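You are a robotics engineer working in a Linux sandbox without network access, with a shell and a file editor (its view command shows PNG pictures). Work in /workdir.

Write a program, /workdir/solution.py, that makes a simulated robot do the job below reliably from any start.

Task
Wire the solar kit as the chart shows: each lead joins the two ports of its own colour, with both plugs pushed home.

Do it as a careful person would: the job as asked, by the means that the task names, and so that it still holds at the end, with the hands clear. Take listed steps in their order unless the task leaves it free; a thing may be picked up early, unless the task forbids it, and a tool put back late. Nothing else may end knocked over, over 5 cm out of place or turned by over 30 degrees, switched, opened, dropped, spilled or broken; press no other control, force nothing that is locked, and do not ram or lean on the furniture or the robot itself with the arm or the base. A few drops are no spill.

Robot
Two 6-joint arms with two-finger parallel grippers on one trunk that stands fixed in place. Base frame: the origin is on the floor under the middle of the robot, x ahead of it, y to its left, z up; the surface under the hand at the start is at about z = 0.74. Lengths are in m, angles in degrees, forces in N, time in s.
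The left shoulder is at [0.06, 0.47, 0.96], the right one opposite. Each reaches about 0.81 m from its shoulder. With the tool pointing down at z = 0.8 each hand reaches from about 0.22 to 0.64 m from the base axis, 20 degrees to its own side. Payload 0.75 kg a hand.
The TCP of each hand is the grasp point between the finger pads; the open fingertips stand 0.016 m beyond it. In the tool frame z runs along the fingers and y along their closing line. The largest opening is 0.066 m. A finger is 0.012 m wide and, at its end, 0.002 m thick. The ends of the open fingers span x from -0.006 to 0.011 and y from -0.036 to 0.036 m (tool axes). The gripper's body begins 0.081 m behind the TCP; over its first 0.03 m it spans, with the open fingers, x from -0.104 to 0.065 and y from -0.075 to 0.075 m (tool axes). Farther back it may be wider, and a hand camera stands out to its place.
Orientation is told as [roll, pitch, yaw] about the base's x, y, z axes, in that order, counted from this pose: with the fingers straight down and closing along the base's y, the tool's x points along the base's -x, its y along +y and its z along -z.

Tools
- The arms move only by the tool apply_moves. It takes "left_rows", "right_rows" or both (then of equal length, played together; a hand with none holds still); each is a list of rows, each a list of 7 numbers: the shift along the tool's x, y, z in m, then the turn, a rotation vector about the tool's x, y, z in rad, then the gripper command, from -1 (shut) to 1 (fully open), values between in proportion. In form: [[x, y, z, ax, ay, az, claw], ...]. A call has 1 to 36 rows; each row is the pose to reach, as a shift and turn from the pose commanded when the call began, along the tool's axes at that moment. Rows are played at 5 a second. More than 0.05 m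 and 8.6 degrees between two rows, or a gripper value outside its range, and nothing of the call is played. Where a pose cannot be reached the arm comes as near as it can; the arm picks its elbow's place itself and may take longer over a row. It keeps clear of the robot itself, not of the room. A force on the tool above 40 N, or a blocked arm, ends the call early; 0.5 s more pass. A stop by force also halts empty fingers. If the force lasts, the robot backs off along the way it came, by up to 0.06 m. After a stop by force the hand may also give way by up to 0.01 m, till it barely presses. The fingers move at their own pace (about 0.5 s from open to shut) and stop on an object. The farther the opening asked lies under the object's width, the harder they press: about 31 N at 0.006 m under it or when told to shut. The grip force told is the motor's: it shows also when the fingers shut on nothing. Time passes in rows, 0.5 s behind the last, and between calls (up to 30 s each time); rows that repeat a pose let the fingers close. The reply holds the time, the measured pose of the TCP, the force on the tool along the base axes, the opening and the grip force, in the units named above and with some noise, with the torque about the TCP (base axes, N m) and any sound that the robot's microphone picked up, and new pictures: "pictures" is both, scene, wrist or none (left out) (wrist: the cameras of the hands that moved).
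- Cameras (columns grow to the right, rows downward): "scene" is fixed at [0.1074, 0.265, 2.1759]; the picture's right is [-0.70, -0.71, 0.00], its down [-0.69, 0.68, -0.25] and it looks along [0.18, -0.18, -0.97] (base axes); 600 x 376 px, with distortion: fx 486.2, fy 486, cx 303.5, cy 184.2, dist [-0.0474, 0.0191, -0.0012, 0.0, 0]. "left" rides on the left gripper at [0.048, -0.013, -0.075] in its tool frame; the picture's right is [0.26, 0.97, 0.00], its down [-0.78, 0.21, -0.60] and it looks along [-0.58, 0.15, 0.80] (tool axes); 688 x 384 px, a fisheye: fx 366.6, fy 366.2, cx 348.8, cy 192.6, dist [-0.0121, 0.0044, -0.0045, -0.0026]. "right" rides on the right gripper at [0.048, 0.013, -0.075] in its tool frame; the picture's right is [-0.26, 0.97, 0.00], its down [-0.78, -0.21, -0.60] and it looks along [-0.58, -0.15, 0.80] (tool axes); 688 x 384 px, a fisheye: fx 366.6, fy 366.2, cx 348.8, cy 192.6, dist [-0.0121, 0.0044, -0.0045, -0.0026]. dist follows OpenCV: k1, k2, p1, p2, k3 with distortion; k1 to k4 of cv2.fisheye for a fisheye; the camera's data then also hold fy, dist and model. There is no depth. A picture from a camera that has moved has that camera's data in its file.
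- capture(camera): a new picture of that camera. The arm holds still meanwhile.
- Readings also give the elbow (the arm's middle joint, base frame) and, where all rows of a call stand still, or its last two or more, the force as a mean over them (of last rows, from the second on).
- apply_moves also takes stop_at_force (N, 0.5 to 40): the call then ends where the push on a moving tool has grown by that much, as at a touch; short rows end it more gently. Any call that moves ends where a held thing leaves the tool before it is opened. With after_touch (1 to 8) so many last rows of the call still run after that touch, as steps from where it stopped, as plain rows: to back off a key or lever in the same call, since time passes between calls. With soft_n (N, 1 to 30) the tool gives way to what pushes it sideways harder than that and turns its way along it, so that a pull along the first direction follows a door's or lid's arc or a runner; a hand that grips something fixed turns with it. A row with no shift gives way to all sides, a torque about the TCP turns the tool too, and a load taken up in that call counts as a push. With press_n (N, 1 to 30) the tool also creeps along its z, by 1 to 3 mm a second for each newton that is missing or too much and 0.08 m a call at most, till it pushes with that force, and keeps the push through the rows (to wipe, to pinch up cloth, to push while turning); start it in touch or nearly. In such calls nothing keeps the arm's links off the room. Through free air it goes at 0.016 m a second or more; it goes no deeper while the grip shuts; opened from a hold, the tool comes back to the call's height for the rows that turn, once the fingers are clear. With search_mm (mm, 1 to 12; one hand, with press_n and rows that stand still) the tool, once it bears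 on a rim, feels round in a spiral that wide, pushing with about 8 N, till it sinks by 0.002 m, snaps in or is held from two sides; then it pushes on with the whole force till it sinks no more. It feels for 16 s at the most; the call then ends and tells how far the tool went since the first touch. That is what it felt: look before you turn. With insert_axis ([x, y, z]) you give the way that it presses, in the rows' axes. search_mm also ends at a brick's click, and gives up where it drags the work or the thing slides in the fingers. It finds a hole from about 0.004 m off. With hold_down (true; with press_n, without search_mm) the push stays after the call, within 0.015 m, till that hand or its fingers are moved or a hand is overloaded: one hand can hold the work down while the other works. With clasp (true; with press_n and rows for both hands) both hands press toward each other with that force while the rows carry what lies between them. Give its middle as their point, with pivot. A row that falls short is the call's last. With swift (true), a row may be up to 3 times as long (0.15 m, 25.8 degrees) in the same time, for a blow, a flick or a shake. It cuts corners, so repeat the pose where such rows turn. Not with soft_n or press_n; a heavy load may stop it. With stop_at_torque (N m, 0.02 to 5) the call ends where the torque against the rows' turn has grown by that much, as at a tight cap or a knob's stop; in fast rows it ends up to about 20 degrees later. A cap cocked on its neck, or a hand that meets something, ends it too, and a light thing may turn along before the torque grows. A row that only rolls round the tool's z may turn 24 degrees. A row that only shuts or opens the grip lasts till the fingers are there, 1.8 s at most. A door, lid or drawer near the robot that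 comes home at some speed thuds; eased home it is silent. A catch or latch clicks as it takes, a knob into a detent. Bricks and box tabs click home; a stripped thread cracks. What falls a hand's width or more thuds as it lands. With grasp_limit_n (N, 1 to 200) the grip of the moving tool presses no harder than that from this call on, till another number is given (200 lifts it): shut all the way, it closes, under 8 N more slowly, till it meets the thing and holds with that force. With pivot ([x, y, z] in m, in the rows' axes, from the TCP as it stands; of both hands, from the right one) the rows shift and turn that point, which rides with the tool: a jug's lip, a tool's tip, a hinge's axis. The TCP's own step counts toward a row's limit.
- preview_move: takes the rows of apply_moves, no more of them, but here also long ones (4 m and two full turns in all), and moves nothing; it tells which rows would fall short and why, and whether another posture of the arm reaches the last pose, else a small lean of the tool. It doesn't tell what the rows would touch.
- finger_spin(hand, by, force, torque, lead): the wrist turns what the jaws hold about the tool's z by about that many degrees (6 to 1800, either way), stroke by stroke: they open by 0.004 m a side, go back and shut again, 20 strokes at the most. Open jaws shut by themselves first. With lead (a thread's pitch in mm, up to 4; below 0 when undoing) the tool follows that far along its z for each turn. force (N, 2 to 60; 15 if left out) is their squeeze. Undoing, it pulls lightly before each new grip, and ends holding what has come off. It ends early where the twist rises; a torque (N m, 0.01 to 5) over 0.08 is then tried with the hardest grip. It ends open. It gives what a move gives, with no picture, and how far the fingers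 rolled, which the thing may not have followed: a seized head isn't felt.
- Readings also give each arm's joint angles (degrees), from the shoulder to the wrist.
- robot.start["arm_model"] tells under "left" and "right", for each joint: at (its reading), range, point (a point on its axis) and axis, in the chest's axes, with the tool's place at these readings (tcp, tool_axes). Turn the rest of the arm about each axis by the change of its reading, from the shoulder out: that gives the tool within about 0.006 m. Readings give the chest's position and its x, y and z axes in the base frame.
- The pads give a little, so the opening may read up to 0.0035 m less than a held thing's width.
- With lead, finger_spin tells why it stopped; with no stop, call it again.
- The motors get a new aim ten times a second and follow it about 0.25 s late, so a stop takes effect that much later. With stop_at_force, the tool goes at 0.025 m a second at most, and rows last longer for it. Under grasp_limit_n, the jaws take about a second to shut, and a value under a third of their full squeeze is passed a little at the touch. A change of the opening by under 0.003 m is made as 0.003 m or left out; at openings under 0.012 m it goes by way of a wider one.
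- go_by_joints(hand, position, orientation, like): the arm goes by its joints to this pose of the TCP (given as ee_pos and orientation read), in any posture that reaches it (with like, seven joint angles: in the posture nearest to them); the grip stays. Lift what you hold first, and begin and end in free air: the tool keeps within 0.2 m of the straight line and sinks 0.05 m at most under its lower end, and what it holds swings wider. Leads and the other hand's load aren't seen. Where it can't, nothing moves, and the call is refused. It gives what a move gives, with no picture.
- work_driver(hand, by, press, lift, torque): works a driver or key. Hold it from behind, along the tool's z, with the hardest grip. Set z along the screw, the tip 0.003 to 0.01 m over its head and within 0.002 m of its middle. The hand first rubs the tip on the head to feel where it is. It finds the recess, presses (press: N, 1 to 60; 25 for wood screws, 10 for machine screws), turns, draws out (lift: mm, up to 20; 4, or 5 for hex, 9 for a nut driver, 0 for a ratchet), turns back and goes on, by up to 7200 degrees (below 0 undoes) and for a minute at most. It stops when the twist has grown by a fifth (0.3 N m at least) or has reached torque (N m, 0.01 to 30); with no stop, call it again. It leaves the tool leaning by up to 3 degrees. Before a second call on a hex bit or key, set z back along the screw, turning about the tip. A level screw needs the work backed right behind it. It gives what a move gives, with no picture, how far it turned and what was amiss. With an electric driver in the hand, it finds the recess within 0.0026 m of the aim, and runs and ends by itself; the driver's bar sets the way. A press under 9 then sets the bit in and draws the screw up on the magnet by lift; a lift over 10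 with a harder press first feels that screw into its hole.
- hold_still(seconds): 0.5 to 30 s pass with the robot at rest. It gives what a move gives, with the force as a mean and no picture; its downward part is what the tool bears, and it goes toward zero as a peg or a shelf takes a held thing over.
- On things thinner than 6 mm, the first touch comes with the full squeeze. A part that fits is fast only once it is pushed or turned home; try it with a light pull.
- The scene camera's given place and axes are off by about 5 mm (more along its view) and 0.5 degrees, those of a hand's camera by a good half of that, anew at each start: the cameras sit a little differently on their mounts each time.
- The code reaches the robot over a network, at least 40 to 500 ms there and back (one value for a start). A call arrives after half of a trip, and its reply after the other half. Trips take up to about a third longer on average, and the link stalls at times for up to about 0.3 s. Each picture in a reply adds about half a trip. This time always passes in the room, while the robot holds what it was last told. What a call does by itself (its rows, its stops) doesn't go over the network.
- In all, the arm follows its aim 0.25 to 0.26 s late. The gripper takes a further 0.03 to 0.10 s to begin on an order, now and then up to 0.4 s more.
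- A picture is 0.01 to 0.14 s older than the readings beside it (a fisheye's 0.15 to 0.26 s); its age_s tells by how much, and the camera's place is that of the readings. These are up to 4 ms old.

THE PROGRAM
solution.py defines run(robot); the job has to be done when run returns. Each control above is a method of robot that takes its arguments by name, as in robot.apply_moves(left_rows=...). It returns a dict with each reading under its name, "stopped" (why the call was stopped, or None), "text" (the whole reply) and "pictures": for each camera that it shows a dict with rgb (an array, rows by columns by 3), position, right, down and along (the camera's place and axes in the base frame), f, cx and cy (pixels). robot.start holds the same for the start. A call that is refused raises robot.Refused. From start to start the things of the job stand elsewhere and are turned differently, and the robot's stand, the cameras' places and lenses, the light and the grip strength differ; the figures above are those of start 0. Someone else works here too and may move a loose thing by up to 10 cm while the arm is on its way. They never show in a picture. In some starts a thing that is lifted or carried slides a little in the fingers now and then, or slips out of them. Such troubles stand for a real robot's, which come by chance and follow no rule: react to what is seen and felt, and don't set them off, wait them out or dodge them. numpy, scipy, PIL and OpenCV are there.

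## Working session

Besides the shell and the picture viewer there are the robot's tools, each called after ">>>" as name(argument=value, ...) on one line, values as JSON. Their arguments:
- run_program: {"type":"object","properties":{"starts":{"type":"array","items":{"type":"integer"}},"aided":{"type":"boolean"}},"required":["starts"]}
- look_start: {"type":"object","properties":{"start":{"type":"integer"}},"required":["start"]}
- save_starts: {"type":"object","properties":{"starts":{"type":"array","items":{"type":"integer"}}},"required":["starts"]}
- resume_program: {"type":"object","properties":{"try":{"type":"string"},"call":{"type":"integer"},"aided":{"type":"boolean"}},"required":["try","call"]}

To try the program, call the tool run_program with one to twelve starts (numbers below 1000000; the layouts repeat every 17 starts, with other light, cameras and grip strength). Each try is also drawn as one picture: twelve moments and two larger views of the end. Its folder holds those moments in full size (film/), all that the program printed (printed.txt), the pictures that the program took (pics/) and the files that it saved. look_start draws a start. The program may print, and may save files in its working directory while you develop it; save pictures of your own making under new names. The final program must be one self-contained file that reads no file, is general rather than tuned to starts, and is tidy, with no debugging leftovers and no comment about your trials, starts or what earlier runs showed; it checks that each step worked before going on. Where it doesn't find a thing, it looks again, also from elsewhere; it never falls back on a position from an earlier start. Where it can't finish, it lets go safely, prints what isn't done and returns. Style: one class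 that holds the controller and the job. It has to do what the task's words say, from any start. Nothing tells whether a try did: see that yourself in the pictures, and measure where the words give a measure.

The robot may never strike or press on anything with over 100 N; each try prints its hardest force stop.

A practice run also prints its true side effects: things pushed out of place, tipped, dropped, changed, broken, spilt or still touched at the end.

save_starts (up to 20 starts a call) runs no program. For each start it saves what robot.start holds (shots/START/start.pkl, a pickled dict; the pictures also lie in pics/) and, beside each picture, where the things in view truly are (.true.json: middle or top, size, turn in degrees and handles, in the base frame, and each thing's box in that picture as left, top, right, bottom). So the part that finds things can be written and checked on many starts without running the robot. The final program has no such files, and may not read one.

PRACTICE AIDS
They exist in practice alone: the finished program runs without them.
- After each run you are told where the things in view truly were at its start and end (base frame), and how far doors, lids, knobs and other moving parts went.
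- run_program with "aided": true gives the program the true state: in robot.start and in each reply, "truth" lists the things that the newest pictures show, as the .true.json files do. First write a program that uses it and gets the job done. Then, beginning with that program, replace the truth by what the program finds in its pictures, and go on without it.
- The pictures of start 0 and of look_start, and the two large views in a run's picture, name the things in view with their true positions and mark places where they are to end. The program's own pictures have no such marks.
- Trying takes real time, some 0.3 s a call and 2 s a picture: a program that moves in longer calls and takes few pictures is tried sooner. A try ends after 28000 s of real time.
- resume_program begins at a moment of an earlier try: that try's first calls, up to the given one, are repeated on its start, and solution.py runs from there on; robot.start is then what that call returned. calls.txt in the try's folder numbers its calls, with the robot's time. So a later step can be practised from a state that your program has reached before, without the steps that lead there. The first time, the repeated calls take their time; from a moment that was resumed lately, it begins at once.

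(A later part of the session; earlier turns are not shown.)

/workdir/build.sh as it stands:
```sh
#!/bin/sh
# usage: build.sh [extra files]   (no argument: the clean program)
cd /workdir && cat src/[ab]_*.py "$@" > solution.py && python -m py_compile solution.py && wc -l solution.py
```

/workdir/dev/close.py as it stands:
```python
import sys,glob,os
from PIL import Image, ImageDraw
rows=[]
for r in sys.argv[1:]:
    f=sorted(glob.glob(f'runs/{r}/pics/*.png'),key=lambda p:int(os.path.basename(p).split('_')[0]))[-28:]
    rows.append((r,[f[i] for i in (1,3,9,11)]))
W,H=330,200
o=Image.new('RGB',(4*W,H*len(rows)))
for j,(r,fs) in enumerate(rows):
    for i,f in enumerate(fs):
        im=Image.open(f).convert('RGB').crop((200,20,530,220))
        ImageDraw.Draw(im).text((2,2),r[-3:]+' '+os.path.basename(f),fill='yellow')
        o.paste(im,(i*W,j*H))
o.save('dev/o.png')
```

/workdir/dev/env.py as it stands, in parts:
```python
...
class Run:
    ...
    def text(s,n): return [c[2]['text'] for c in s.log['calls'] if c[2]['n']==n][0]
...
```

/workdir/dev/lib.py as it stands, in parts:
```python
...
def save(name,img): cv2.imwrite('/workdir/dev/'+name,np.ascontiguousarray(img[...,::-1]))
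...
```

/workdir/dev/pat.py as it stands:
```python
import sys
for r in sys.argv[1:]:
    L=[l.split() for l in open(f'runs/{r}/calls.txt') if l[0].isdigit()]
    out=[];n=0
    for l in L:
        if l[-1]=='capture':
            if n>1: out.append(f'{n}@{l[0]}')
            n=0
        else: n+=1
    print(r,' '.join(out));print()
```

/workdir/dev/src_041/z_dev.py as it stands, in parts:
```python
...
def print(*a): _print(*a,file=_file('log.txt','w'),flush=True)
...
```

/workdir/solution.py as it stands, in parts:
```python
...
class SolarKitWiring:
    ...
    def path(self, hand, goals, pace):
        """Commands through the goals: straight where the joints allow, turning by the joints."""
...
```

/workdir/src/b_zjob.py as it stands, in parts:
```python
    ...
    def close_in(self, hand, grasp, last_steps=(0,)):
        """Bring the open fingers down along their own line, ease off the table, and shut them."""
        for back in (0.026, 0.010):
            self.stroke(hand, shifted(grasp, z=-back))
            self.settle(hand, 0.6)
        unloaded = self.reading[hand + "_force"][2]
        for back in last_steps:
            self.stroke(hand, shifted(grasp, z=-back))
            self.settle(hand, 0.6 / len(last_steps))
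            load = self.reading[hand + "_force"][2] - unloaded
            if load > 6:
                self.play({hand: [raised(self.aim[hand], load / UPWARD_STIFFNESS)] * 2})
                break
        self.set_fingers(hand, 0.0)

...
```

```bash
cd /workdir && python - <<'E'
p='src/b_zjob.py'; s=open(p).read()
s=s.replace('"""Bring the open fingers down along their own line, ease off the table, and shut them."""','"""Bring the open fingers down along their line, ease off where they touch, and shut them."""')
open(p,'w').write(s)
E
./build.sh && cp solution.py dev/sol_045_clean.py && rm -rf dev/src_045 && cp -r src dev/src_045 && diff solution.py dev/sol_041_clean.py; awk 'length>100' solution.py | wc -l; grep -nE "open\(|pickle|np\.load|truth" solution.py; tail -4 solution.py
```

```text
1543 solution.py
73d72
< FEELING_DOWN = (0.004, 0.002, 0, -0.0015)
1133c1132
<         self.close_in(hand, raised(grasp, -0.001), FEELING_DOWN)
---
>         self.close_in(hand, raised(grasp, -0.001))
1239,1241c1238,1241
<     def close_in(self, hand, grasp, last_steps=(0,)):
<         """Bring the open fingers down along their line, ease off where they touch, and shut them."""
<         for back in (0.026, 0.010):
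---
>     def close_in(self, hand, grasp):
>         """Bring the open fingers down along their own line, ease off the table, and shut them."""
>         for back in (0.026, 0.010, 0):
>             before = self.reading[hand + "_force"][2]
1244,1251c1244,1246
<         unloaded = self.reading[hand + "_force"][2]
<         for back in last_steps:
<             self.stroke(hand, shifted(grasp, z=-back))
<             self.settle(hand, 0.6 / len(last_steps))
<             load = self.reading[hand + "_force"][2] - unloaded
<             if load > 6:
<                 self.play({hand: [raised(self.aim[hand], load / UPWARD_STIFFNESS)] * 2})
<                 break
---
>         load = self.reading[hand + "_force"][2] - before
>         if load > 6:
>             self.play({hand: [raised(self.aim[hand], load / UPWARD_STIFFNESS)] * 2})
1


def run(robot):
    SolarKitWiring(robot).run()
```

```bash
cd /workdir && sed -i 's/"""Bring the open fingers down along their line, ease off where they touch, and shut them."""/"""Bring the open fingers down along their line, ease off at a touch, and shut them."""/' src/b_zjob.py && ./build.sh && cp solution.py dev/sol_045_clean.py && rm -rf dev/src_045 && cp -r src dev/src_045 && awk 'length>100' solution.py | wc -l; python -c "print([(s,s%17) for s in (443,446,449,452,453,456,457,458,459,461,464,467)])"
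```

```text
1543 solution.py
0
[(443, 1), (446, 4), (449, 7), (452, 10), (453, 11), (456, 14), (457, 15), (458, 16), (459, 0), (461, 2), (464, 5), (467, 8)]
```

>>> run_program(starts=[443,446,449,452,453,456,457,458,459,461,464,467])

```text
start 443: the program ran to its end; ended at 1570 s after 1017 calls; force stops 2, the hardest at 44 N; side effects: none; picture: runs/045_start443/film.png
truly, at the start (base frame, m): yellow lead middle [0.327, 0.25, 0.743]; yellow plug middle [0.455, 0.249, 0.747], turned -104.0 degrees; yellow plug middle [0.44, 0.19, 0.747], turned -104.0 degrees; red lead middle [0.322, -0.189, 0.743]; red plug middle [0.412, -0.097, 0.747], turned -57.0 degrees; red plug middle [0.444, -0.147, 0.747], turned -57.0 degrees; white lead middle [0.362, 0.045, 0.746]; white plug middle [0.486, 0.022, 0.747], turned -113.0 degrees; white plug middle [0.463, -0.033, 0.747], turned -113.0 degrees; orange lead middle [0.294, -0.375, 0.743]; orange plug middle [0.421, -0.37, 0.747], turned -98.0 degrees; orange plug middle [0.411, -0.429, 0.747], turned -102.0 degrees; green lead middle [0.341, 0.4, 0.743]; green plug middle [0.469, 0.413, 0.747], turned -97.0 degrees; green plug middle [0.461, 0.354, 0.747], turned -97.0 degrees; blue lead middle [0.267, -0.282, 0.744]
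truly, at the end (base frame, m): yellow lead middle [0.416, 0.246, 0.766]; yellow plug middle [0.52, 0.385, 0.782], turned -90.0 degrees; yellow plug middle [0.52, 0.108, 0.782], turned -89.0 degrees; red lead middle [0.405, 0.174, 0.761]; red plug middle [0.52, 0.277, 0.782], turned -89.0 degrees; red plug middle [0.52, 0.072, 0.782], turned -90.0 degrees; white lead middle [0.4, 0.114, 0.761]; white plug middle [0.52, 0.185, 0.782], turned -90.0 degrees; white plug middle [0.52, 0.036, 0.782], turned -90.0 degrees; orange lead middle [0.419, -0.131, 0.763]; orange plug middle [0.52, 0.0, 0.781], turned -90.0 degrees; orange plug middle [0.52, -0.175, 0.782], turned -90.0 degrees; green lead middle [0.407, -0.147, 0.759]; green plug middle [0.52, -0.036, 0.782], turned -89.0 degrees; green plug middle [0.52, -0.255, 0.782], turned -90.0 degrees; blue lead middle [0.418, -0.191, 0.762]
the fingers did not get the green cord alone
the right hand was stopped on its way
All leads are wired.

start 446: the program ran to its end; ended at 1300 s after 857 calls; force stops 0; side effects: none; picture: runs/045_start446/film.png
truly, at the start (base frame, m): yellow lead middle [0.309, 0.317, 0.743]; yellow plug middle [0.431, 0.279, 0.747], turned -121.0 degrees; yellow plug middle [0.4, 0.226, 0.747], turned -117.0 degrees; red lead middle [0.306, -0.133, 0.743]; red plug middle [0.433, -0.111, 0.747], turned -93.0 degrees; red plug middle [0.429, -0.171, 0.747], turned -93.0 degrees; white lead middle [0.364, -0.045, 0.743]; white plug middle [0.487, -0.007, 0.747], turned -86.0 degrees; white plug middle [0.491, -0.067, 0.747], turned -86.0 degrees; orange lead middle [0.309, -0.296, 0.744]; orange plug middle [0.421, -0.357, 0.747], turned -128.0 degrees; orange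 plug middle [0.389, -0.393, 0.747], turned -129.0 degrees; green lead middle [0.324, 0.32, 0.745]; green plug middle [0.422, 0.402, 0.747], turned -63.0 degrees; green plug middle [0.453, 0.344, 0.747], turned -68.0 degrees; blue lead middle [0.344, -0.264, 0.743]
truly, at the end (base frame, m): yellow lead middle [0.417, 0.246, 0.763]; yellow plug middle [0.52, 0.385, 0.782], turned -90.0 degrees; yellow plug middle [0.52, 0.108, 0.782], turned -89.0 degrees; red lead middle [0.405, 0.176, 0.76]; red plug middle [0.52, 0.277, 0.782], turned -90.0 degrees; red plug middle [0.52, 0.072, 0.782], turned -90.0 degrees; white lead middle [0.4, 0.108, 0.759]; white plug middle [0.52, 0.185, 0.782], turned -89.0 degrees; white plug middle [0.52, 0.036, 0.782], turned -89.0 degrees; orange lead middle [0.402, -0.089, 0.76]; orange plug middle [0.52, 0.0, 0.782], turned -90.0 degrees; orange plug middle [0.52, -0.175, 0.782], turned -90.0 degrees; green lead middle [0.406, -0.146, 0.759]; green plug middle [0.519, -0.036, 0.781], turned -89.0 degrees; green plug middle [0.52, -0.255, 0.782], turned -90.0 degrees; blue lead middle [0.414, -0.204, 0.761]
All leads are wired.

start 449: the program ran to its end; ended at 1622 s after 1001 calls; force stops 1, the hardest at 40 N; side effects: none; picture: runs/045_start449/film.png
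truly, at the start (base frame, m): yellow lead middle [0.29, 0.2, 0.744]; yellow plug middle [0.414, 0.254, 0.747], turned -71.0 degrees; yellow plug middle [0.411, 0.19, 0.747], turned -77.0 degrees; red lead middle [0.334, -0.183, 0.743]; red plug middle [0.437, -0.107, 0.747], turned -67.0 degrees; red plug middle [0.46, -0.162, 0.747], turned -67.0 degrees; white lead middle [0.288, -0.028, 0.743]; white plug middle [0.403, 0.03, 0.747], turned -77.0 degrees; white plug middle [0.417, -0.029, 0.747], turned -77.0 degrees; orange lead middle [0.338, -0.346, 0.744]; orange plug middle [0.471, -0.386, 0.747], turned -118.0 degrees; orange plug middle [0.422, -0.431, 0.747], turned -117.0 degrees; green lead middle [0.343, 0.261, 0.743]; green plug middle [0.431, 0.355, 0.747], turned -56.0 degrees; green plug middle [0.464, 0.305, 0.747], turned -56.0 degrees; blue lead middle [0.338, -0.295, 0.744]
truly, at the end (base frame, m): yellow lead middle [0.417, 0.244, 0.762]; yellow plug middle [0.519, 0.385, 0.782], turned -89.0 degrees; yellow plug middle [0.52, 0.108, 0.782], turned -89.0 degrees; red lead middle [0.405, 0.175, 0.761]; red plug middle [0.52, 0.277, 0.782], turned -90.0 degrees; red plug middle [0.52, 0.072, 0.782], turned -90.0 degrees; white lead middle [0.4, 0.114, 0.759]; white plug middle [0.52, 0.185, 0.782], turned -89.0 degrees; white plug middle [0.52, 0.036, 0.782], turned -90.0 degrees; orange lead middle [0.402, -0.084, 0.759]; orange plug middle [0.52, 0.0, 0.782], turned -91.0 degrees; orange plug middle [0.52, -0.175, 0.782], turned -90.0 degrees; green lead middle [0.408, -0.144, 0.761]; green plug middle [0.52, -0.036, 0.782], turned -89.0 degrees; green plug middle [0.52, -0.255, 0.782], turned -90.0 degrees; blue lead middle [0.414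, -0.204, 0.76]
the fingers did not get the green cord alone
All leads are wired.

start 452: the program ran to its end; ended at 1422 s after 892 calls; force stops 1, the hardest at 40 N; side effects: none; picture: runs/045_start452/film.png
truly, at the start (base frame, m): yellow lead middle [0.289, 0.188, 0.744]; yellow plug middle [0.397, 0.256, 0.747], turned -70.0 degrees; yellow plug middle [0.417, 0.2, 0.747], turned -74.0 degrees; red lead middle [0.358, -0.1, 0.743]; red plug middle [0.484, -0.122, 0.747], turned -113.0 degrees; red plug middle [0.46, -0.177, 0.747], turned -113.0 degrees; white lead middle [0.289, -0.008, 0.743]; white plug middle [0.407, 0.043, 0.747], turned -80.0 degrees; white plug middle [0.417, -0.016, 0.747], turned -80.0 degrees; orange lead middle [0.346, -0.422, 0.743]; orange plug middle [0.453, -0.352, 0.747], turned -71.0 degrees; orange plug middle [0.473, -0.409, 0.747], turned -71.0 degrees; green lead middle [0.274, 0.286, 0.743]; green plug middle [0.362, 0.379, 0.747], turned -57.0 degrees; green plug middle [0.395, 0.329, 0.747], turned -57.0 degrees; blue lead middle [0.334, -0.319, 0.743]
truly, at the end (base frame, m): yellow lead middle [0.417, 0.245, 0.763]; yellow plug middle [0.52, 0.385, 0.782], turned -90.0 degrees; yellow plug middle [0.52, 0.108, 0.782], turned -90.0 degrees; red lead middle [0.405, 0.174, 0.76]; red plug middle [0.519, 0.277, 0.781], turned -89.0 degrees; red plug middle [0.52, 0.072, 0.782], turned -89.0 degrees; white lead middle [0.4, 0.112, 0.759]; white plug middle [0.52, 0.185, 0.782], turned -90.0 degrees; white plug middle [0.52, 0.036, 0.782], turned -89.0 degrees; orange lead middle [0.402, -0.09, 0.759]; orange plug middle [0.52, -0.001, 0.782], turned -88.0 degrees; orange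 plug middle [0.52, -0.175, 0.782], turned -90.0 degrees; green lead middle [0.408, -0.137, 0.76]; green plug middle [0.519, -0.037, 0.782], turned -88.0 degrees; green plug middle [0.52, -0.255, 0.781], turned -90.0 degrees; blue lead middle [0.414, -0.204, 0.76]
All leads are wired.

start 453: the program ran to its end; ended at 1601 s after 984 calls; force stops 0; side effects: none; picture: runs/045_start453/film.png
truly, at the start (base frame, m): yellow lead middle [0.337, 0.234, 0.745]; yellow plug middle [0.46, 0.27, 0.747], turned -84.0 degrees; yellow plug middle [0.463, 0.21, 0.747], turned -87.0 degrees; red lead middle [0.347, -0.085, 0.744]; red plug middle [0.47, -0.122, 0.747], turned -121.0 degrees; red plug middle [0.439, -0.174, 0.747], turned -117.0 degrees; white lead middle [0.316, -0.081, 0.745]; white plug middle [0.422, -0.007, 0.747], turned -72.0 degrees; white plug middle [0.444, -0.066, 0.747], turned -68.0 degrees; orange lead middle [0.35, -0.403, 0.744]; orange plug middle [0.477, -0.398, 0.747], turned -101.0 degrees; orange plug middle [0.467, -0.457, 0.747], turned -103.0 degrees; green lead middle [0.303, 0.295, 0.745]; green plug middle [0.404, 0.374, 0.747], turned -64.0 degrees; green plug middle [0.43, 0.32, 0.747], turned -68.0 degrees; blue lead middle [0.335, -0.327, 0.744]
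truly, at the end (base frame, m): yellow lead middle [0.417, 0.246, 0.763]; yellow plug middle [0.52, 0.385, 0.782], turned -90.0 degrees; yellow plug middle [0.52, 0.108, 0.782], turned -89.0 degrees; red lead middle [0.405, 0.175, 0.761]; red plug middle [0.52, 0.277, 0.782], turned -90.0 degrees; red plug middle [0.52, 0.072, 0.782], turned -90.0 degrees; white lead middle [0.399, 0.109, 0.759]; white plug middle [0.52, 0.184, 0.782], turned -89.0 degrees; white plug middle [0.52, 0.036, 0.782], turned -89.0 degrees; orange lead middle [0.402, -0.089, 0.759]; orange plug middle [0.519, 0.001, 0.782], turned -92.0 degrees; orange plug middle [0.52, -0.175, 0.782], turned -90.0 degrees; green lead middle [0.407, -0.143, 0.76]; green plug middle [0.52, -0.036, 0.782], turned -90.0 degrees; green plug middle [0.52, -0.255, 0.782], turned -90.0 degrees; blue lead middle [0.414, -0.204, 0.761]
the fingers did not get the purple cord alone
the left hand was stopped on its way
All leads are wired.

start 456: the program ran to its end; ended at 1519 s after 906 calls; force stops 0; side effects: none; picture: runs/045_start456/film.png
truly, at the start (base frame, m): yellow lead middle [0.328, 0.305, 0.744]; yellow plug middle [0.454, 0.305, 0.747], turned -109.0 degrees; yellow plug middle [0.443, 0.24, 0.747], turned -105.0 degrees; red lead middle [0.35, -0.115, 0.743]; red plug middle [0.475, -0.086, 0.747], turned -91.0 degrees; red plug middle [0.474, -0.146, 0.747], turned -91.0 degrees; white lead middle [0.338, 0.008, 0.743]; white plug middle [0.463, 0.038, 0.747], turned -90.0 degrees; white plug middle [0.463, -0.022, 0.747], turned -90.0 degrees; orange lead middle [0.349, -0.406, 0.743]; orange plug middle [0.477, -0.389, 0.747], turned -96.0 degrees; orange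 plug middle [0.47, -0.449, 0.747], turned -96.0 degrees; green lead middle [0.348, 0.328, 0.745]; green plug middle [0.443, 0.417, 0.747], turned -64.0 degrees; green plug middle [0.47, 0.364, 0.747], turned -61.0 degrees; blue lead middle [0.279, -0.213, 0.743]
truly, at the end (base frame, m): yellow lead middle [0.421, 0.246, 0.761]; yellow plug middle [0.52, 0.385, 0.782], turned -90.0 degrees; yellow plug middle [0.52, 0.108, 0.782], turned -156.0 degrees; red lead middle [0.405, 0.176, 0.761]; red plug middle [0.519, 0.277, 0.782], turned -89.0 degrees; red plug middle [0.52, 0.072, 0.782], turned -90.0 degrees; white lead middle [0.4, 0.109, 0.759]; white plug middle [0.52, 0.185, 0.782], turned -90.0 degrees; white plug middle [0.52, 0.036, 0.782], turned -89.0 degrees; orange lead middle [0.402, -0.088, 0.759]; orange plug middle [0.52, 0.0, 0.782], turned -90.0 degrees; orange plug middle [0.52, -0.175, 0.781], turned -90.0 degrees; green lead middle [0.407, -0.146, 0.759]; green plug middle [0.519, -0.036, 0.781], turned -88.0 degrees; green plug middle [0.52, -0.255, 0.782], turned -90.0 degrees; blue lead middle [0.414, -0.204, 0.761]
the yellow cord is not where it was
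All leads are wired.

start 457: the program ran to its end; ended at 1420 s after 845 calls; force stops 0; side effects: none; picture: runs/045_start457/film.png
truly, at the start (base frame, m): yellow lead middle [0.35, 0.287, 0.743]; yellow plug middle [0.479, 0.286, 0.747], turned -104.0 degrees; yellow plug middle [0.464, 0.227, 0.747], turned -104.0 degrees; red lead middle [0.303, -0.079, 0.744]; red plug middle [0.426, -0.114, 0.747], turned -118.0 degrees; red plug middle [0.397, -0.165, 0.747], turned -120.0 degrees; white lead middle [0.321, -0.008, 0.743]; white plug middle [0.435, 0.052, 0.747], turned -76.0 degrees; white plug middle [0.449, -0.006, 0.747], turned -77.0 degrees; orange lead middle [0.363, -0.49, 0.743]; orange plug middle [0.454, -0.4, 0.747], turned -59.0 degrees; orange plug middle [0.485, -0.451, 0.747], turned -59.0 degrees; green lead middle [0.309, 0.424, 0.743]; green plug middle [0.432, 0.385, 0.747], turned -121.0 degrees; green plug middle [0.401, 0.334, 0.747], turned -121.0 degrees; blue lead middle [0.356, -0.276, 0.743]
truly, at the end (base frame, m): yellow lead middle [0.416, 0.247, 0.763]; yellow plug middle [0.52, 0.385, 0.782], turned -90.0 degrees; yellow plug middle [0.52, 0.108, 0.782], turned -90.0 degrees; red lead middle [0.405, 0.176, 0.76]; red plug middle [0.52, 0.277, 0.782], turned -90.0 degrees; red plug middle [0.519, 0.072, 0.781], turned -90.0 degrees; white lead middle [0.4, 0.11, 0.759]; white plug middle [0.52, 0.185, 0.782], turned -90.0 degrees; white plug middle [0.52, 0.036, 0.782], turned -90.0 degrees; orange lead middle [0.402, -0.088, 0.759]; orange plug middle [0.52, 0.0, 0.782], turned -90.0 degrees; orange plug middle [0.52, -0.175, 0.782], turned -90.0 degrees; green lead middle [0.407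, -0.147, 0.76]; green plug middle [0.52, -0.036, 0.782], turned -89.0 degrees; green plug middle [0.52, -0.255, 0.782], turned -90.0 degrees; blue lead middle [0.414, -0.204, 0.761]
All leads are wired.

start 458: the program ran to its end; ended at 1816 s after 951 calls; force stops 1, the hardest at 40 N; side effects: none; picture: runs/045_start458/film.png
truly, at the start (base frame, m): yellow lead middle [0.349, 0.181, 0.744]; yellow plug middle [0.456, 0.263, 0.747], turned -65.0 degrees; yellow plug middle [0.468, 0.203, 0.747], turned -63.0 degrees; red lead middle [0.356, -0.133, 0.743]; red plug middle [0.474, -0.083, 0.747], turned -81.0 degrees; red plug middle [0.484, -0.143, 0.747], turned -81.0 degrees; white lead middle [0.339, 0.022, 0.743]; white plug middle [0.465, 0.05, 0.747], turned -91.0 degrees; white plug middle [0.464, -0.01, 0.747], turned -91.0 degrees; orange lead middle [0.335, -0.424, 0.743]; orange plug middle [0.457, -0.384, 0.747], turned -85.0 degrees; orange plug middle [0.462, -0.443, 0.747], turned -85.0 degrees; green lead middle [0.294, 0.389, 0.743]; green plug middle [0.416, 0.429, 0.747], turned -85.0 degrees; green plug middle [0.421, 0.37, 0.747], turned -85.0 degrees; blue lead middle [0.264, -0.269, 0.743]
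truly, at the end (base frame, m): yellow lead middle [0.417, 0.246, 0.763]; yellow plug middle [0.52, 0.385, 0.782], turned -90.0 degrees; yellow plug middle [0.52, 0.108, 0.782], turned -89.0 degrees; red lead middle [0.405, 0.175, 0.76]; red plug middle [0.52, 0.277, 0.782], turned -90.0 degrees; red plug middle [0.52, 0.072, 0.782], turned -89.0 degrees; white lead middle [0.4, 0.111, 0.759]; white plug middle [0.52, 0.185, 0.782], turned -90.0 degrees; white plug middle [0.52, 0.036, 0.782], turned -90.0 degrees; orange lead middle [0.402, -0.089, 0.759]; orange plug middle [0.52, 0.0, 0.782], turned -89.0 degrees; orange plug middle [0.52, -0.175, 0.782], turned -90.0 degrees; green lead middle [0.406, -0.147, 0.76]; green plug middle [0.519, -0.037, 0.781], turned -88.0 degrees; green plug middle [0.52, -0.255, 0.782], turned -90.0 degrees; blue lead middle [0.414, -0.205, 0.76]
All leads are wired.

start 459: the program ran to its end; ended at 1313 s after 862 calls; force stops 0; side effects: none; picture: runs/045_start459/film.png
truly, at the start (base frame, m): yellow lead middle [0.363, 0.186, 0.743]; yellow plug middle [0.457, 0.273, 0.747], turned -61.0 degrees; yellow plug middle [0.486, 0.22, 0.747], turned -61.0 degrees; red lead middle [0.307, -0.151, 0.745]; red plug middle [0.422, -0.128, 0.747], turned -94.0 degrees; red plug middle [0.44, -0.184, 0.747], turned -94.0 degrees; white lead middle [0.336, -0.07, 0.744]; white plug middle [0.453, -0.015, 0.747], turned -77.0 degrees; white plug middle [0.464, -0.073, 0.747], turned -79.0 degrees; orange lead middle [0.27, -0.407, 0.743]; orange plug middle [0.39, -0.361, 0.747], turned -82.0 degrees; orange plug middle [0.398, -0.421, 0.747], turned -82.0 degrees; green lead middle [0.305, 0.423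, 0.743]; green plug middle [0.432, 0.409, 0.747], turned -110.0 degrees; green plug middle [0.412, 0.353, 0.747], turned -110.0 degrees; blue lead middle [0.292, -0.232, 0.743]
truly, at the end (base frame, m): yellow lead middle [0.417, 0.247, 0.763]; yellow plug middle [0.52, 0.385, 0.782], turned -90.0 degrees; yellow plug middle [0.52, 0.108, 0.782], turned -90.0 degrees; red lead middle [0.405, 0.176, 0.76]; red plug middle [0.52, 0.277, 0.782], turned -90.0 degrees; red plug middle [0.52, 0.072, 0.782], turned -90.0 degrees; white lead middle [0.4, 0.11, 0.759]; white plug middle [0.52, 0.185, 0.782], turned -90.0 degrees; white plug middle [0.52, 0.036, 0.782], turned -89.0 degrees; orange lead middle [0.402, -0.091, 0.759]; orange plug middle [0.52, 0.0, 0.782], turned -90.0 degrees; orange plug middle [0.52, -0.175, 0.782], turned -90.0 degrees; green lead middle [0.406, -0.145, 0.759]; green plug middle [0.519, -0.036, 0.781], turned -89.0 degrees; green plug middle [0.52, -0.255, 0.782], turned -90.0 degrees; blue lead middle [0.414, -0.204, 0.761]
All leads are wired.

start 461: the program ran to its end; ended at 1511 s after 830 calls; force stops 1, the hardest at 40 N; side effects: none; picture: runs/045_start461/film.png
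truly, at the start (base frame, m): yellow lead middle [0.34, 0.295, 0.744]; yellow plug middle [0.463, 0.278, 0.747], turned -108.0 degrees; yellow plug middle [0.449, 0.221, 0.747], turned -112.0 degrees; red lead middle [0.306, -0.159, 0.744]; red plug middle [0.429, -0.122, 0.747], turned -86.0 degrees; red plug middle [0.433, -0.182, 0.747], turned -86.0 degrees; white lead middle [0.348, -0.022, 0.743]; white plug middle [0.447, 0.049, 0.747], turned -67.0 degrees; white plug middle [0.461, 0.036, 0.747], turned -54.0 degrees; orange lead middle [0.305, -0.33, 0.743]; orange plug middle [0.431, -0.355, 0.747], turned -115.0 degrees; orange plug middle [0.406, -0.41, 0.747], turned -115.0 degrees; green lead middle [0.368, 0.384, 0.744]; green plug middle [0.492, 0.423, 0.747], turned -87.0 degrees; green plug middle [0.493, 0.363, 0.747], turned -89.0 degrees; blue lead middle [0.345, -0.208, 0.743]
truly, at the end (base frame, m): yellow lead middle [0.417, 0.247, 0.763]; yellow plug middle [0.52, 0.385, 0.782], turned -90.0 degrees; red lead middle [0.405, 0.175, 0.76]; red plug middle [0.52, 0.277, 0.782], turned -89.0 degrees; red plug middle [0.52, 0.072, 0.782], turned -89.0 degrees; white lead middle [0.4, 0.112, 0.759]; white plug middle [0.52, 0.185, 0.782], turned -89.0 degrees; white plug middle [0.52, 0.036, 0.782], turned -89.0 degrees; orange lead middle [0.401, -0.086, 0.759]; orange plug middle [0.52, 0.0, 0.782], turned -90.0 degrees; orange plug middle [0.519, -0.175, 0.781], turned -90.0 degrees; green lead middle [0.406, -0.146, 0.763]; green plug middle [0.52, -0.255, 0.782], turned 90.0 degrees; green plug middle [0.519, -0.037, 0.781], turned 92.0 degrees; blue lead middle [0.414, -0.204, 0.762]; blue plug middle [0.52, -0.072, 0.782], turned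 -90.0 degrees
All leads are wired.

start 464: the program ran to its end; ended at 1522 s after 977 calls; force stops 1, the hardest at 40 N; side effects: none; picture: runs/045_start464/film.png
truly, at the start (base frame, m): yellow lead middle [0.297, 0.27, 0.744]; yellow plug middle [0.425, 0.283, 0.747], turned -97.0 degrees; yellow plug middle [0.416, 0.224, 0.747], turned -98.0 degrees; red lead middle [0.284, -0.059, 0.744]; red plug middle [0.421, -0.082, 0.747], turned -106.0 degrees; red plug middle [0.38, -0.124, 0.747], turned -108.0 degrees; white lead middle [0.339, -0.029, 0.743]; white plug middle [0.452, 0.028, 0.747], turned -75.0 degrees; white plug middle [0.466, -0.016, 0.747], turned -73.0 degrees; orange lead middle [0.313, -0.403, 0.743]; orange plug middle [0.429, -0.347, 0.747], turned -78.0 degrees; orange plug middle [0.442, -0.406, 0.747], turned -78.0 degrees; green lead middle [0.316, 0.352, 0.743]; green plug middle [0.414, 0.435, 0.747], turned -63.0 degrees; green plug middle [0.441, 0.381, 0.747], turned -63.0 degrees; blue lead middle [0.326, -0.294, 0.743]
truly, at the end (base frame, m): yellow lead middle [0.417, 0.247, 0.763]; yellow plug middle [0.52, 0.385, 0.782], turned -90.0 degrees; yellow plug middle [0.52, 0.108, 0.782], turned -90.0 degrees; red lead middle [0.405, 0.176, 0.76]; red plug middle [0.52, 0.277, 0.782], turned -89.0 degrees; red plug middle [0.52, 0.072, 0.782], turned -90.0 degrees; white lead middle [0.399, 0.111, 0.759]; white plug middle [0.519, 0.185, 0.782], turned -89.0 degrees; white plug middle [0.52, 0.036, 0.782], turned -90.0 degrees; orange lead middle [0.402, -0.089, 0.758]; orange plug middle [0.52, 0.0, 0.782], turned -89.0 degrees; orange plug middle [0.52, -0.175, 0.782], turned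 -90.0 degrees; green lead middle [0.407, -0.148, 0.761]; green plug middle [0.519, -0.036, 0.782], turned -89.0 degrees; green plug middle [0.52, -0.255, 0.782], turned -90.0 degrees; blue lead middle [0.414, -0.203, 0.762]
All leads are wired.

start 467: the program ran to its end; ended at 1358 s after 856 calls; force stops 0; side effects: none; picture: runs/045_start467/film.png
truly, at the start (base frame, m): yellow lead middle [0.333, 0.213, 0.743]; yellow plug middle [0.436, 0.289, 0.747], turned -67.0 degrees; yellow plug middle [0.459, 0.234, 0.747], turned -67.0 degrees; red lead middle [0.286, -0.118, 0.743]; red plug middle [0.412, -0.09, 0.747], turned -91.0 degrees; red plug middle [0.411, -0.15, 0.747], turned -91.0 degrees; white lead middle [0.292, 0.011, 0.743]; white plug middle [0.418, 0.008, 0.747], turned -107.0 degrees; white plug middle [0.408, -0.051, 0.747], turned -107.0 degrees; orange lead middle [0.367, -0.492, 0.743]; orange plug middle [0.46, -0.404, 0.747], turned -60.0 degrees; orange plug middle [0.49, -0.456, 0.747], turned -60.0 degrees; green lead middle [0.305, 0.367, 0.743]; green plug middle [0.417, 0.431, 0.747], turned -74.0 degrees; green plug middle [0.433, 0.373, 0.747], turned -74.0 degrees; blue lead middle [0.362, -0.19, 0.743]
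truly, at the end (base frame, m): yellow lead middle [0.417, 0.247, 0.763]; yellow plug middle [0.52, 0.385, 0.782], turned -90.0 degrees; yellow plug middle [0.52, 0.108, 0.782], turned -90.0 degrees; red lead middle [0.405, 0.175, 0.76]; red plug middle [0.519, 0.277, 0.781], turned -90.0 degrees; red plug middle [0.52, 0.072, 0.782], turned -89.0 degrees; white lead middle [0.4, 0.112, 0.759]; white plug middle [0.52, 0.185, 0.782], turned -89.0 degrees; white plug middle [0.52, 0.036, 0.782], turned -90.0 degrees; orange lead middle [0.402, -0.088, 0.759]; orange plug middle [0.52, 0.001, 0.782], turned -91.0 degrees; orange plug middle [0.52, -0.175, 0.782], turned -90.0 degrees; green lead middle [0.407, -0.147, 0.76]; green plug middle [0.52, -0.036, 0.782], turned -89.0 degrees; green plug middle [0.52, -0.255, 0.782], turned -90.0 degrees; blue lead middle [0.415, -0.209, 0.76]
All leads are wired.
```

```bash
cd /workdir && python dev/close.py 045_start443 045_start446 045_start449 045_start452 045_start453 045_start456 && cp dev/o.png dev/close_a.png; python dev/close.py 045_start457 045_start458 045_start459 045_start461 045_start464 045_start467 && cp dev/o.png dev/close_b.png
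python - <<'E'
import glob,os
from PIL import Image, ImageDraw
rs=[443,446,449,452,453,456,457,458,459,461,464,467]
o=Image.new('RGB',(3*600,5*376))
for i,r in enumerate(rs):
    f=sorted(glob.glob(f'runs/045_start{r}/film/*.png'))[-1]
    im=Image.open(f).convert('RGB').resize((600,376),Image.LANCZOS); ImageDraw.Draw(im).text((2,2),str(r),fill='cyan'); o.paste(im,(i%3*600,i//3*376))
f=sorted(glob.glob('runs/045_start461/pics/*.png'),key=lambda p:int(os.path.basename(p).split('_')[0]))
for i,p in enumerate((f[-7],f[-6],f[-5])):
    im=Image.open(p).convert('RGB').crop((60,0,660,376)); ImageDraw.Draw(im).text((2,2),'461 '+os.path.basename(p),fill='cyan'); o.paste(im,(i*600,4*376))
o.save('dev/ends_a.png')
E
python dev/pat.py 045_start443 045_start449 045_start453 045_start452 045_start458 045_start461 045_start464; cmp solution.py runs/045_start443/solution.py && echo identical
```

```text
045_start443 2@24 18@55 18@86 17@116 17@146 3@160 17@178 18@209 2@222 18@241 2@254 18@273 2@286 17@304 2@317 17@335 17@365 11@389 2@402 17@420 6@443 15@459 5@471 14@486 2@489 5@497 14@512 5@522 15@538 2@541 5@549 13@563 5@573 14@588 2@591 5@599 14@614 5@624 14@639 2@644 5@652 15@668 2@673 2@686 11@704 5@712 14@727 5@737 14@752 5@762 15@778 6@789 16@806 5@818 14@833 9@845 9@857 9@869 12@884 10@897 12@912 11@926 12@941 2@944 10@955 8@966 10@979 9@991 9@1003 9@1015

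045_start449 2@24 17@54 17@84 2@97 17@115 2@128 17@146 17@176 17@206 16@235 16@264 2@277 18@296 2@309 17@327 18@358 2@371 5@379 14@394 5@404 16@421 2@424 5@432 16@449 5@459 15@475 2@478 5@486 13@500 2@505 2@518 16@535 2@548 2@551 2@564 10@575 5@583 15@599 2@602 5@610 15@626 5@636 14@651 7@663 15@679 5@689 15@705 5@715 13@729 11@743 5@753 15@769 6@780 16@797 6@810 13@824 9@836 9@848 9@860 10@873 9@885 9@897 11@911 8@922 2@925 8@934 11@948 11@962 9@974 9@986 10@999

045_start453 2@24 2@37 17@55 2@68 18@87 2@100 17@118 17@148 2@161 17@179 18@210 11@234 3@248 18@267 2@280 18@299 2@312 12@325 17@355 17@385 2@398 5@406 14@421 5@431 16@448 2@451 5@459 14@474 5@484 14@499 15@515 2@518 5@526 14@541 5@551 14@566 5@576 13@590 2@595 2@608 16@625 2@638 5@646 12@659 6@670 13@684 5@694 15@710 5@720 14@735 5@745 14@760 6@771 14@786 5@798 13@812 10@825 10@838 9@850 10@863 10@876 9@888 8@899 8@910 2@913 9@923 9@935 9@947 8@958 9@970 9@982

045_start452 2@24 2@37 17@55 16@84 2@97 17@115 16@144 17@174 2@187 17@205 2@218 17@236 18@267 16@296 5@316 14@331 5@341 14@356 2@359 5@367 13@381 5@391 15@407 2@410 5@418 13@432 2@437 2@450 17@468 2@481 5@489 14@504 2@507 5@515 13@529 5@539 14@554 7@566 14@581 5@591 14@606 5@616 13@630 5@640 13@654 6@665 13@679 2@684 5@704 14@719 10@732 10@745 9@757 9@769 9@781 11@795 8@806 10@819 2@822 8@831 9@843 9@855 8@866 9@878 9@890

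045_start458 2@45 2@58 17@76 2@89 18@108 2@121 17@139 2@152 18@171 17@201 2@214 18@233 2@246 18@265 17@295 17@325 2@338 16@355 5@375 13@389 5@399 14@414 2@417 5@425 14@440 5@450 16@467 2@470 5@478 13@492 5@502 15@518 2@521 5@529 14@544 5@554 14@569 2@574 18@605 6@626 17@644 5@654 14@669 5@679 13@693 5@703 14@718 6@729 14@744 5@756 13@770 10@783 10@796 9@808 10@821 11@835 11@849 9@861 10@874 2@877 9@887 9@899 9@911 10@924 10@937 9@949

045_start461 2@24 17@54 17@84 16@113 17@143 16@172 2@185 17@203 16@232 2@245 17@263 18@294 2@307 5@315 13@329 5@339 15@355 2@358 5@366 14@381 5@391 15@407 2@410 5@418 14@433 5@443 15@459 2@462 5@470 12@483 5@493 14@508 6@519 13@533 5@543 15@559 5@569 13@583 5@593 13@607 6@618 13@632 5@644 14@659 10@672 9@684 9@696 9@708 8@719 10@732 8@743 9@755 2@758 9@768 8@779 10@792 8@803 9@815 10@828

045_start464 2@24 18@55 17@85 2@98 17@116 2@129 17@147 17@177 2@190 16@207 17@237 17@267 17@297 2@310 2@313 2@326 17@344 2@357 5@365 14@380 5@390 13@404 2@407 5@415 13@429 5@439 13@453 2@456 2@459 2@472 17@490 2@503 5@511 14@526 2@531 2@544 17@562 2@575 5@583 13@597 2@600 5@608 14@623 5@633 13@647 6@658 13@672 5@682 14@697 5@707 13@721 5@731 14@746 6@757 14@772 5@784 17@802 9@814 9@826 10@839 9@851 9@863 8@874 8@885 9@897 2@900 10@911 10@924 10@937 10@950 9@962 10@975

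identical
```

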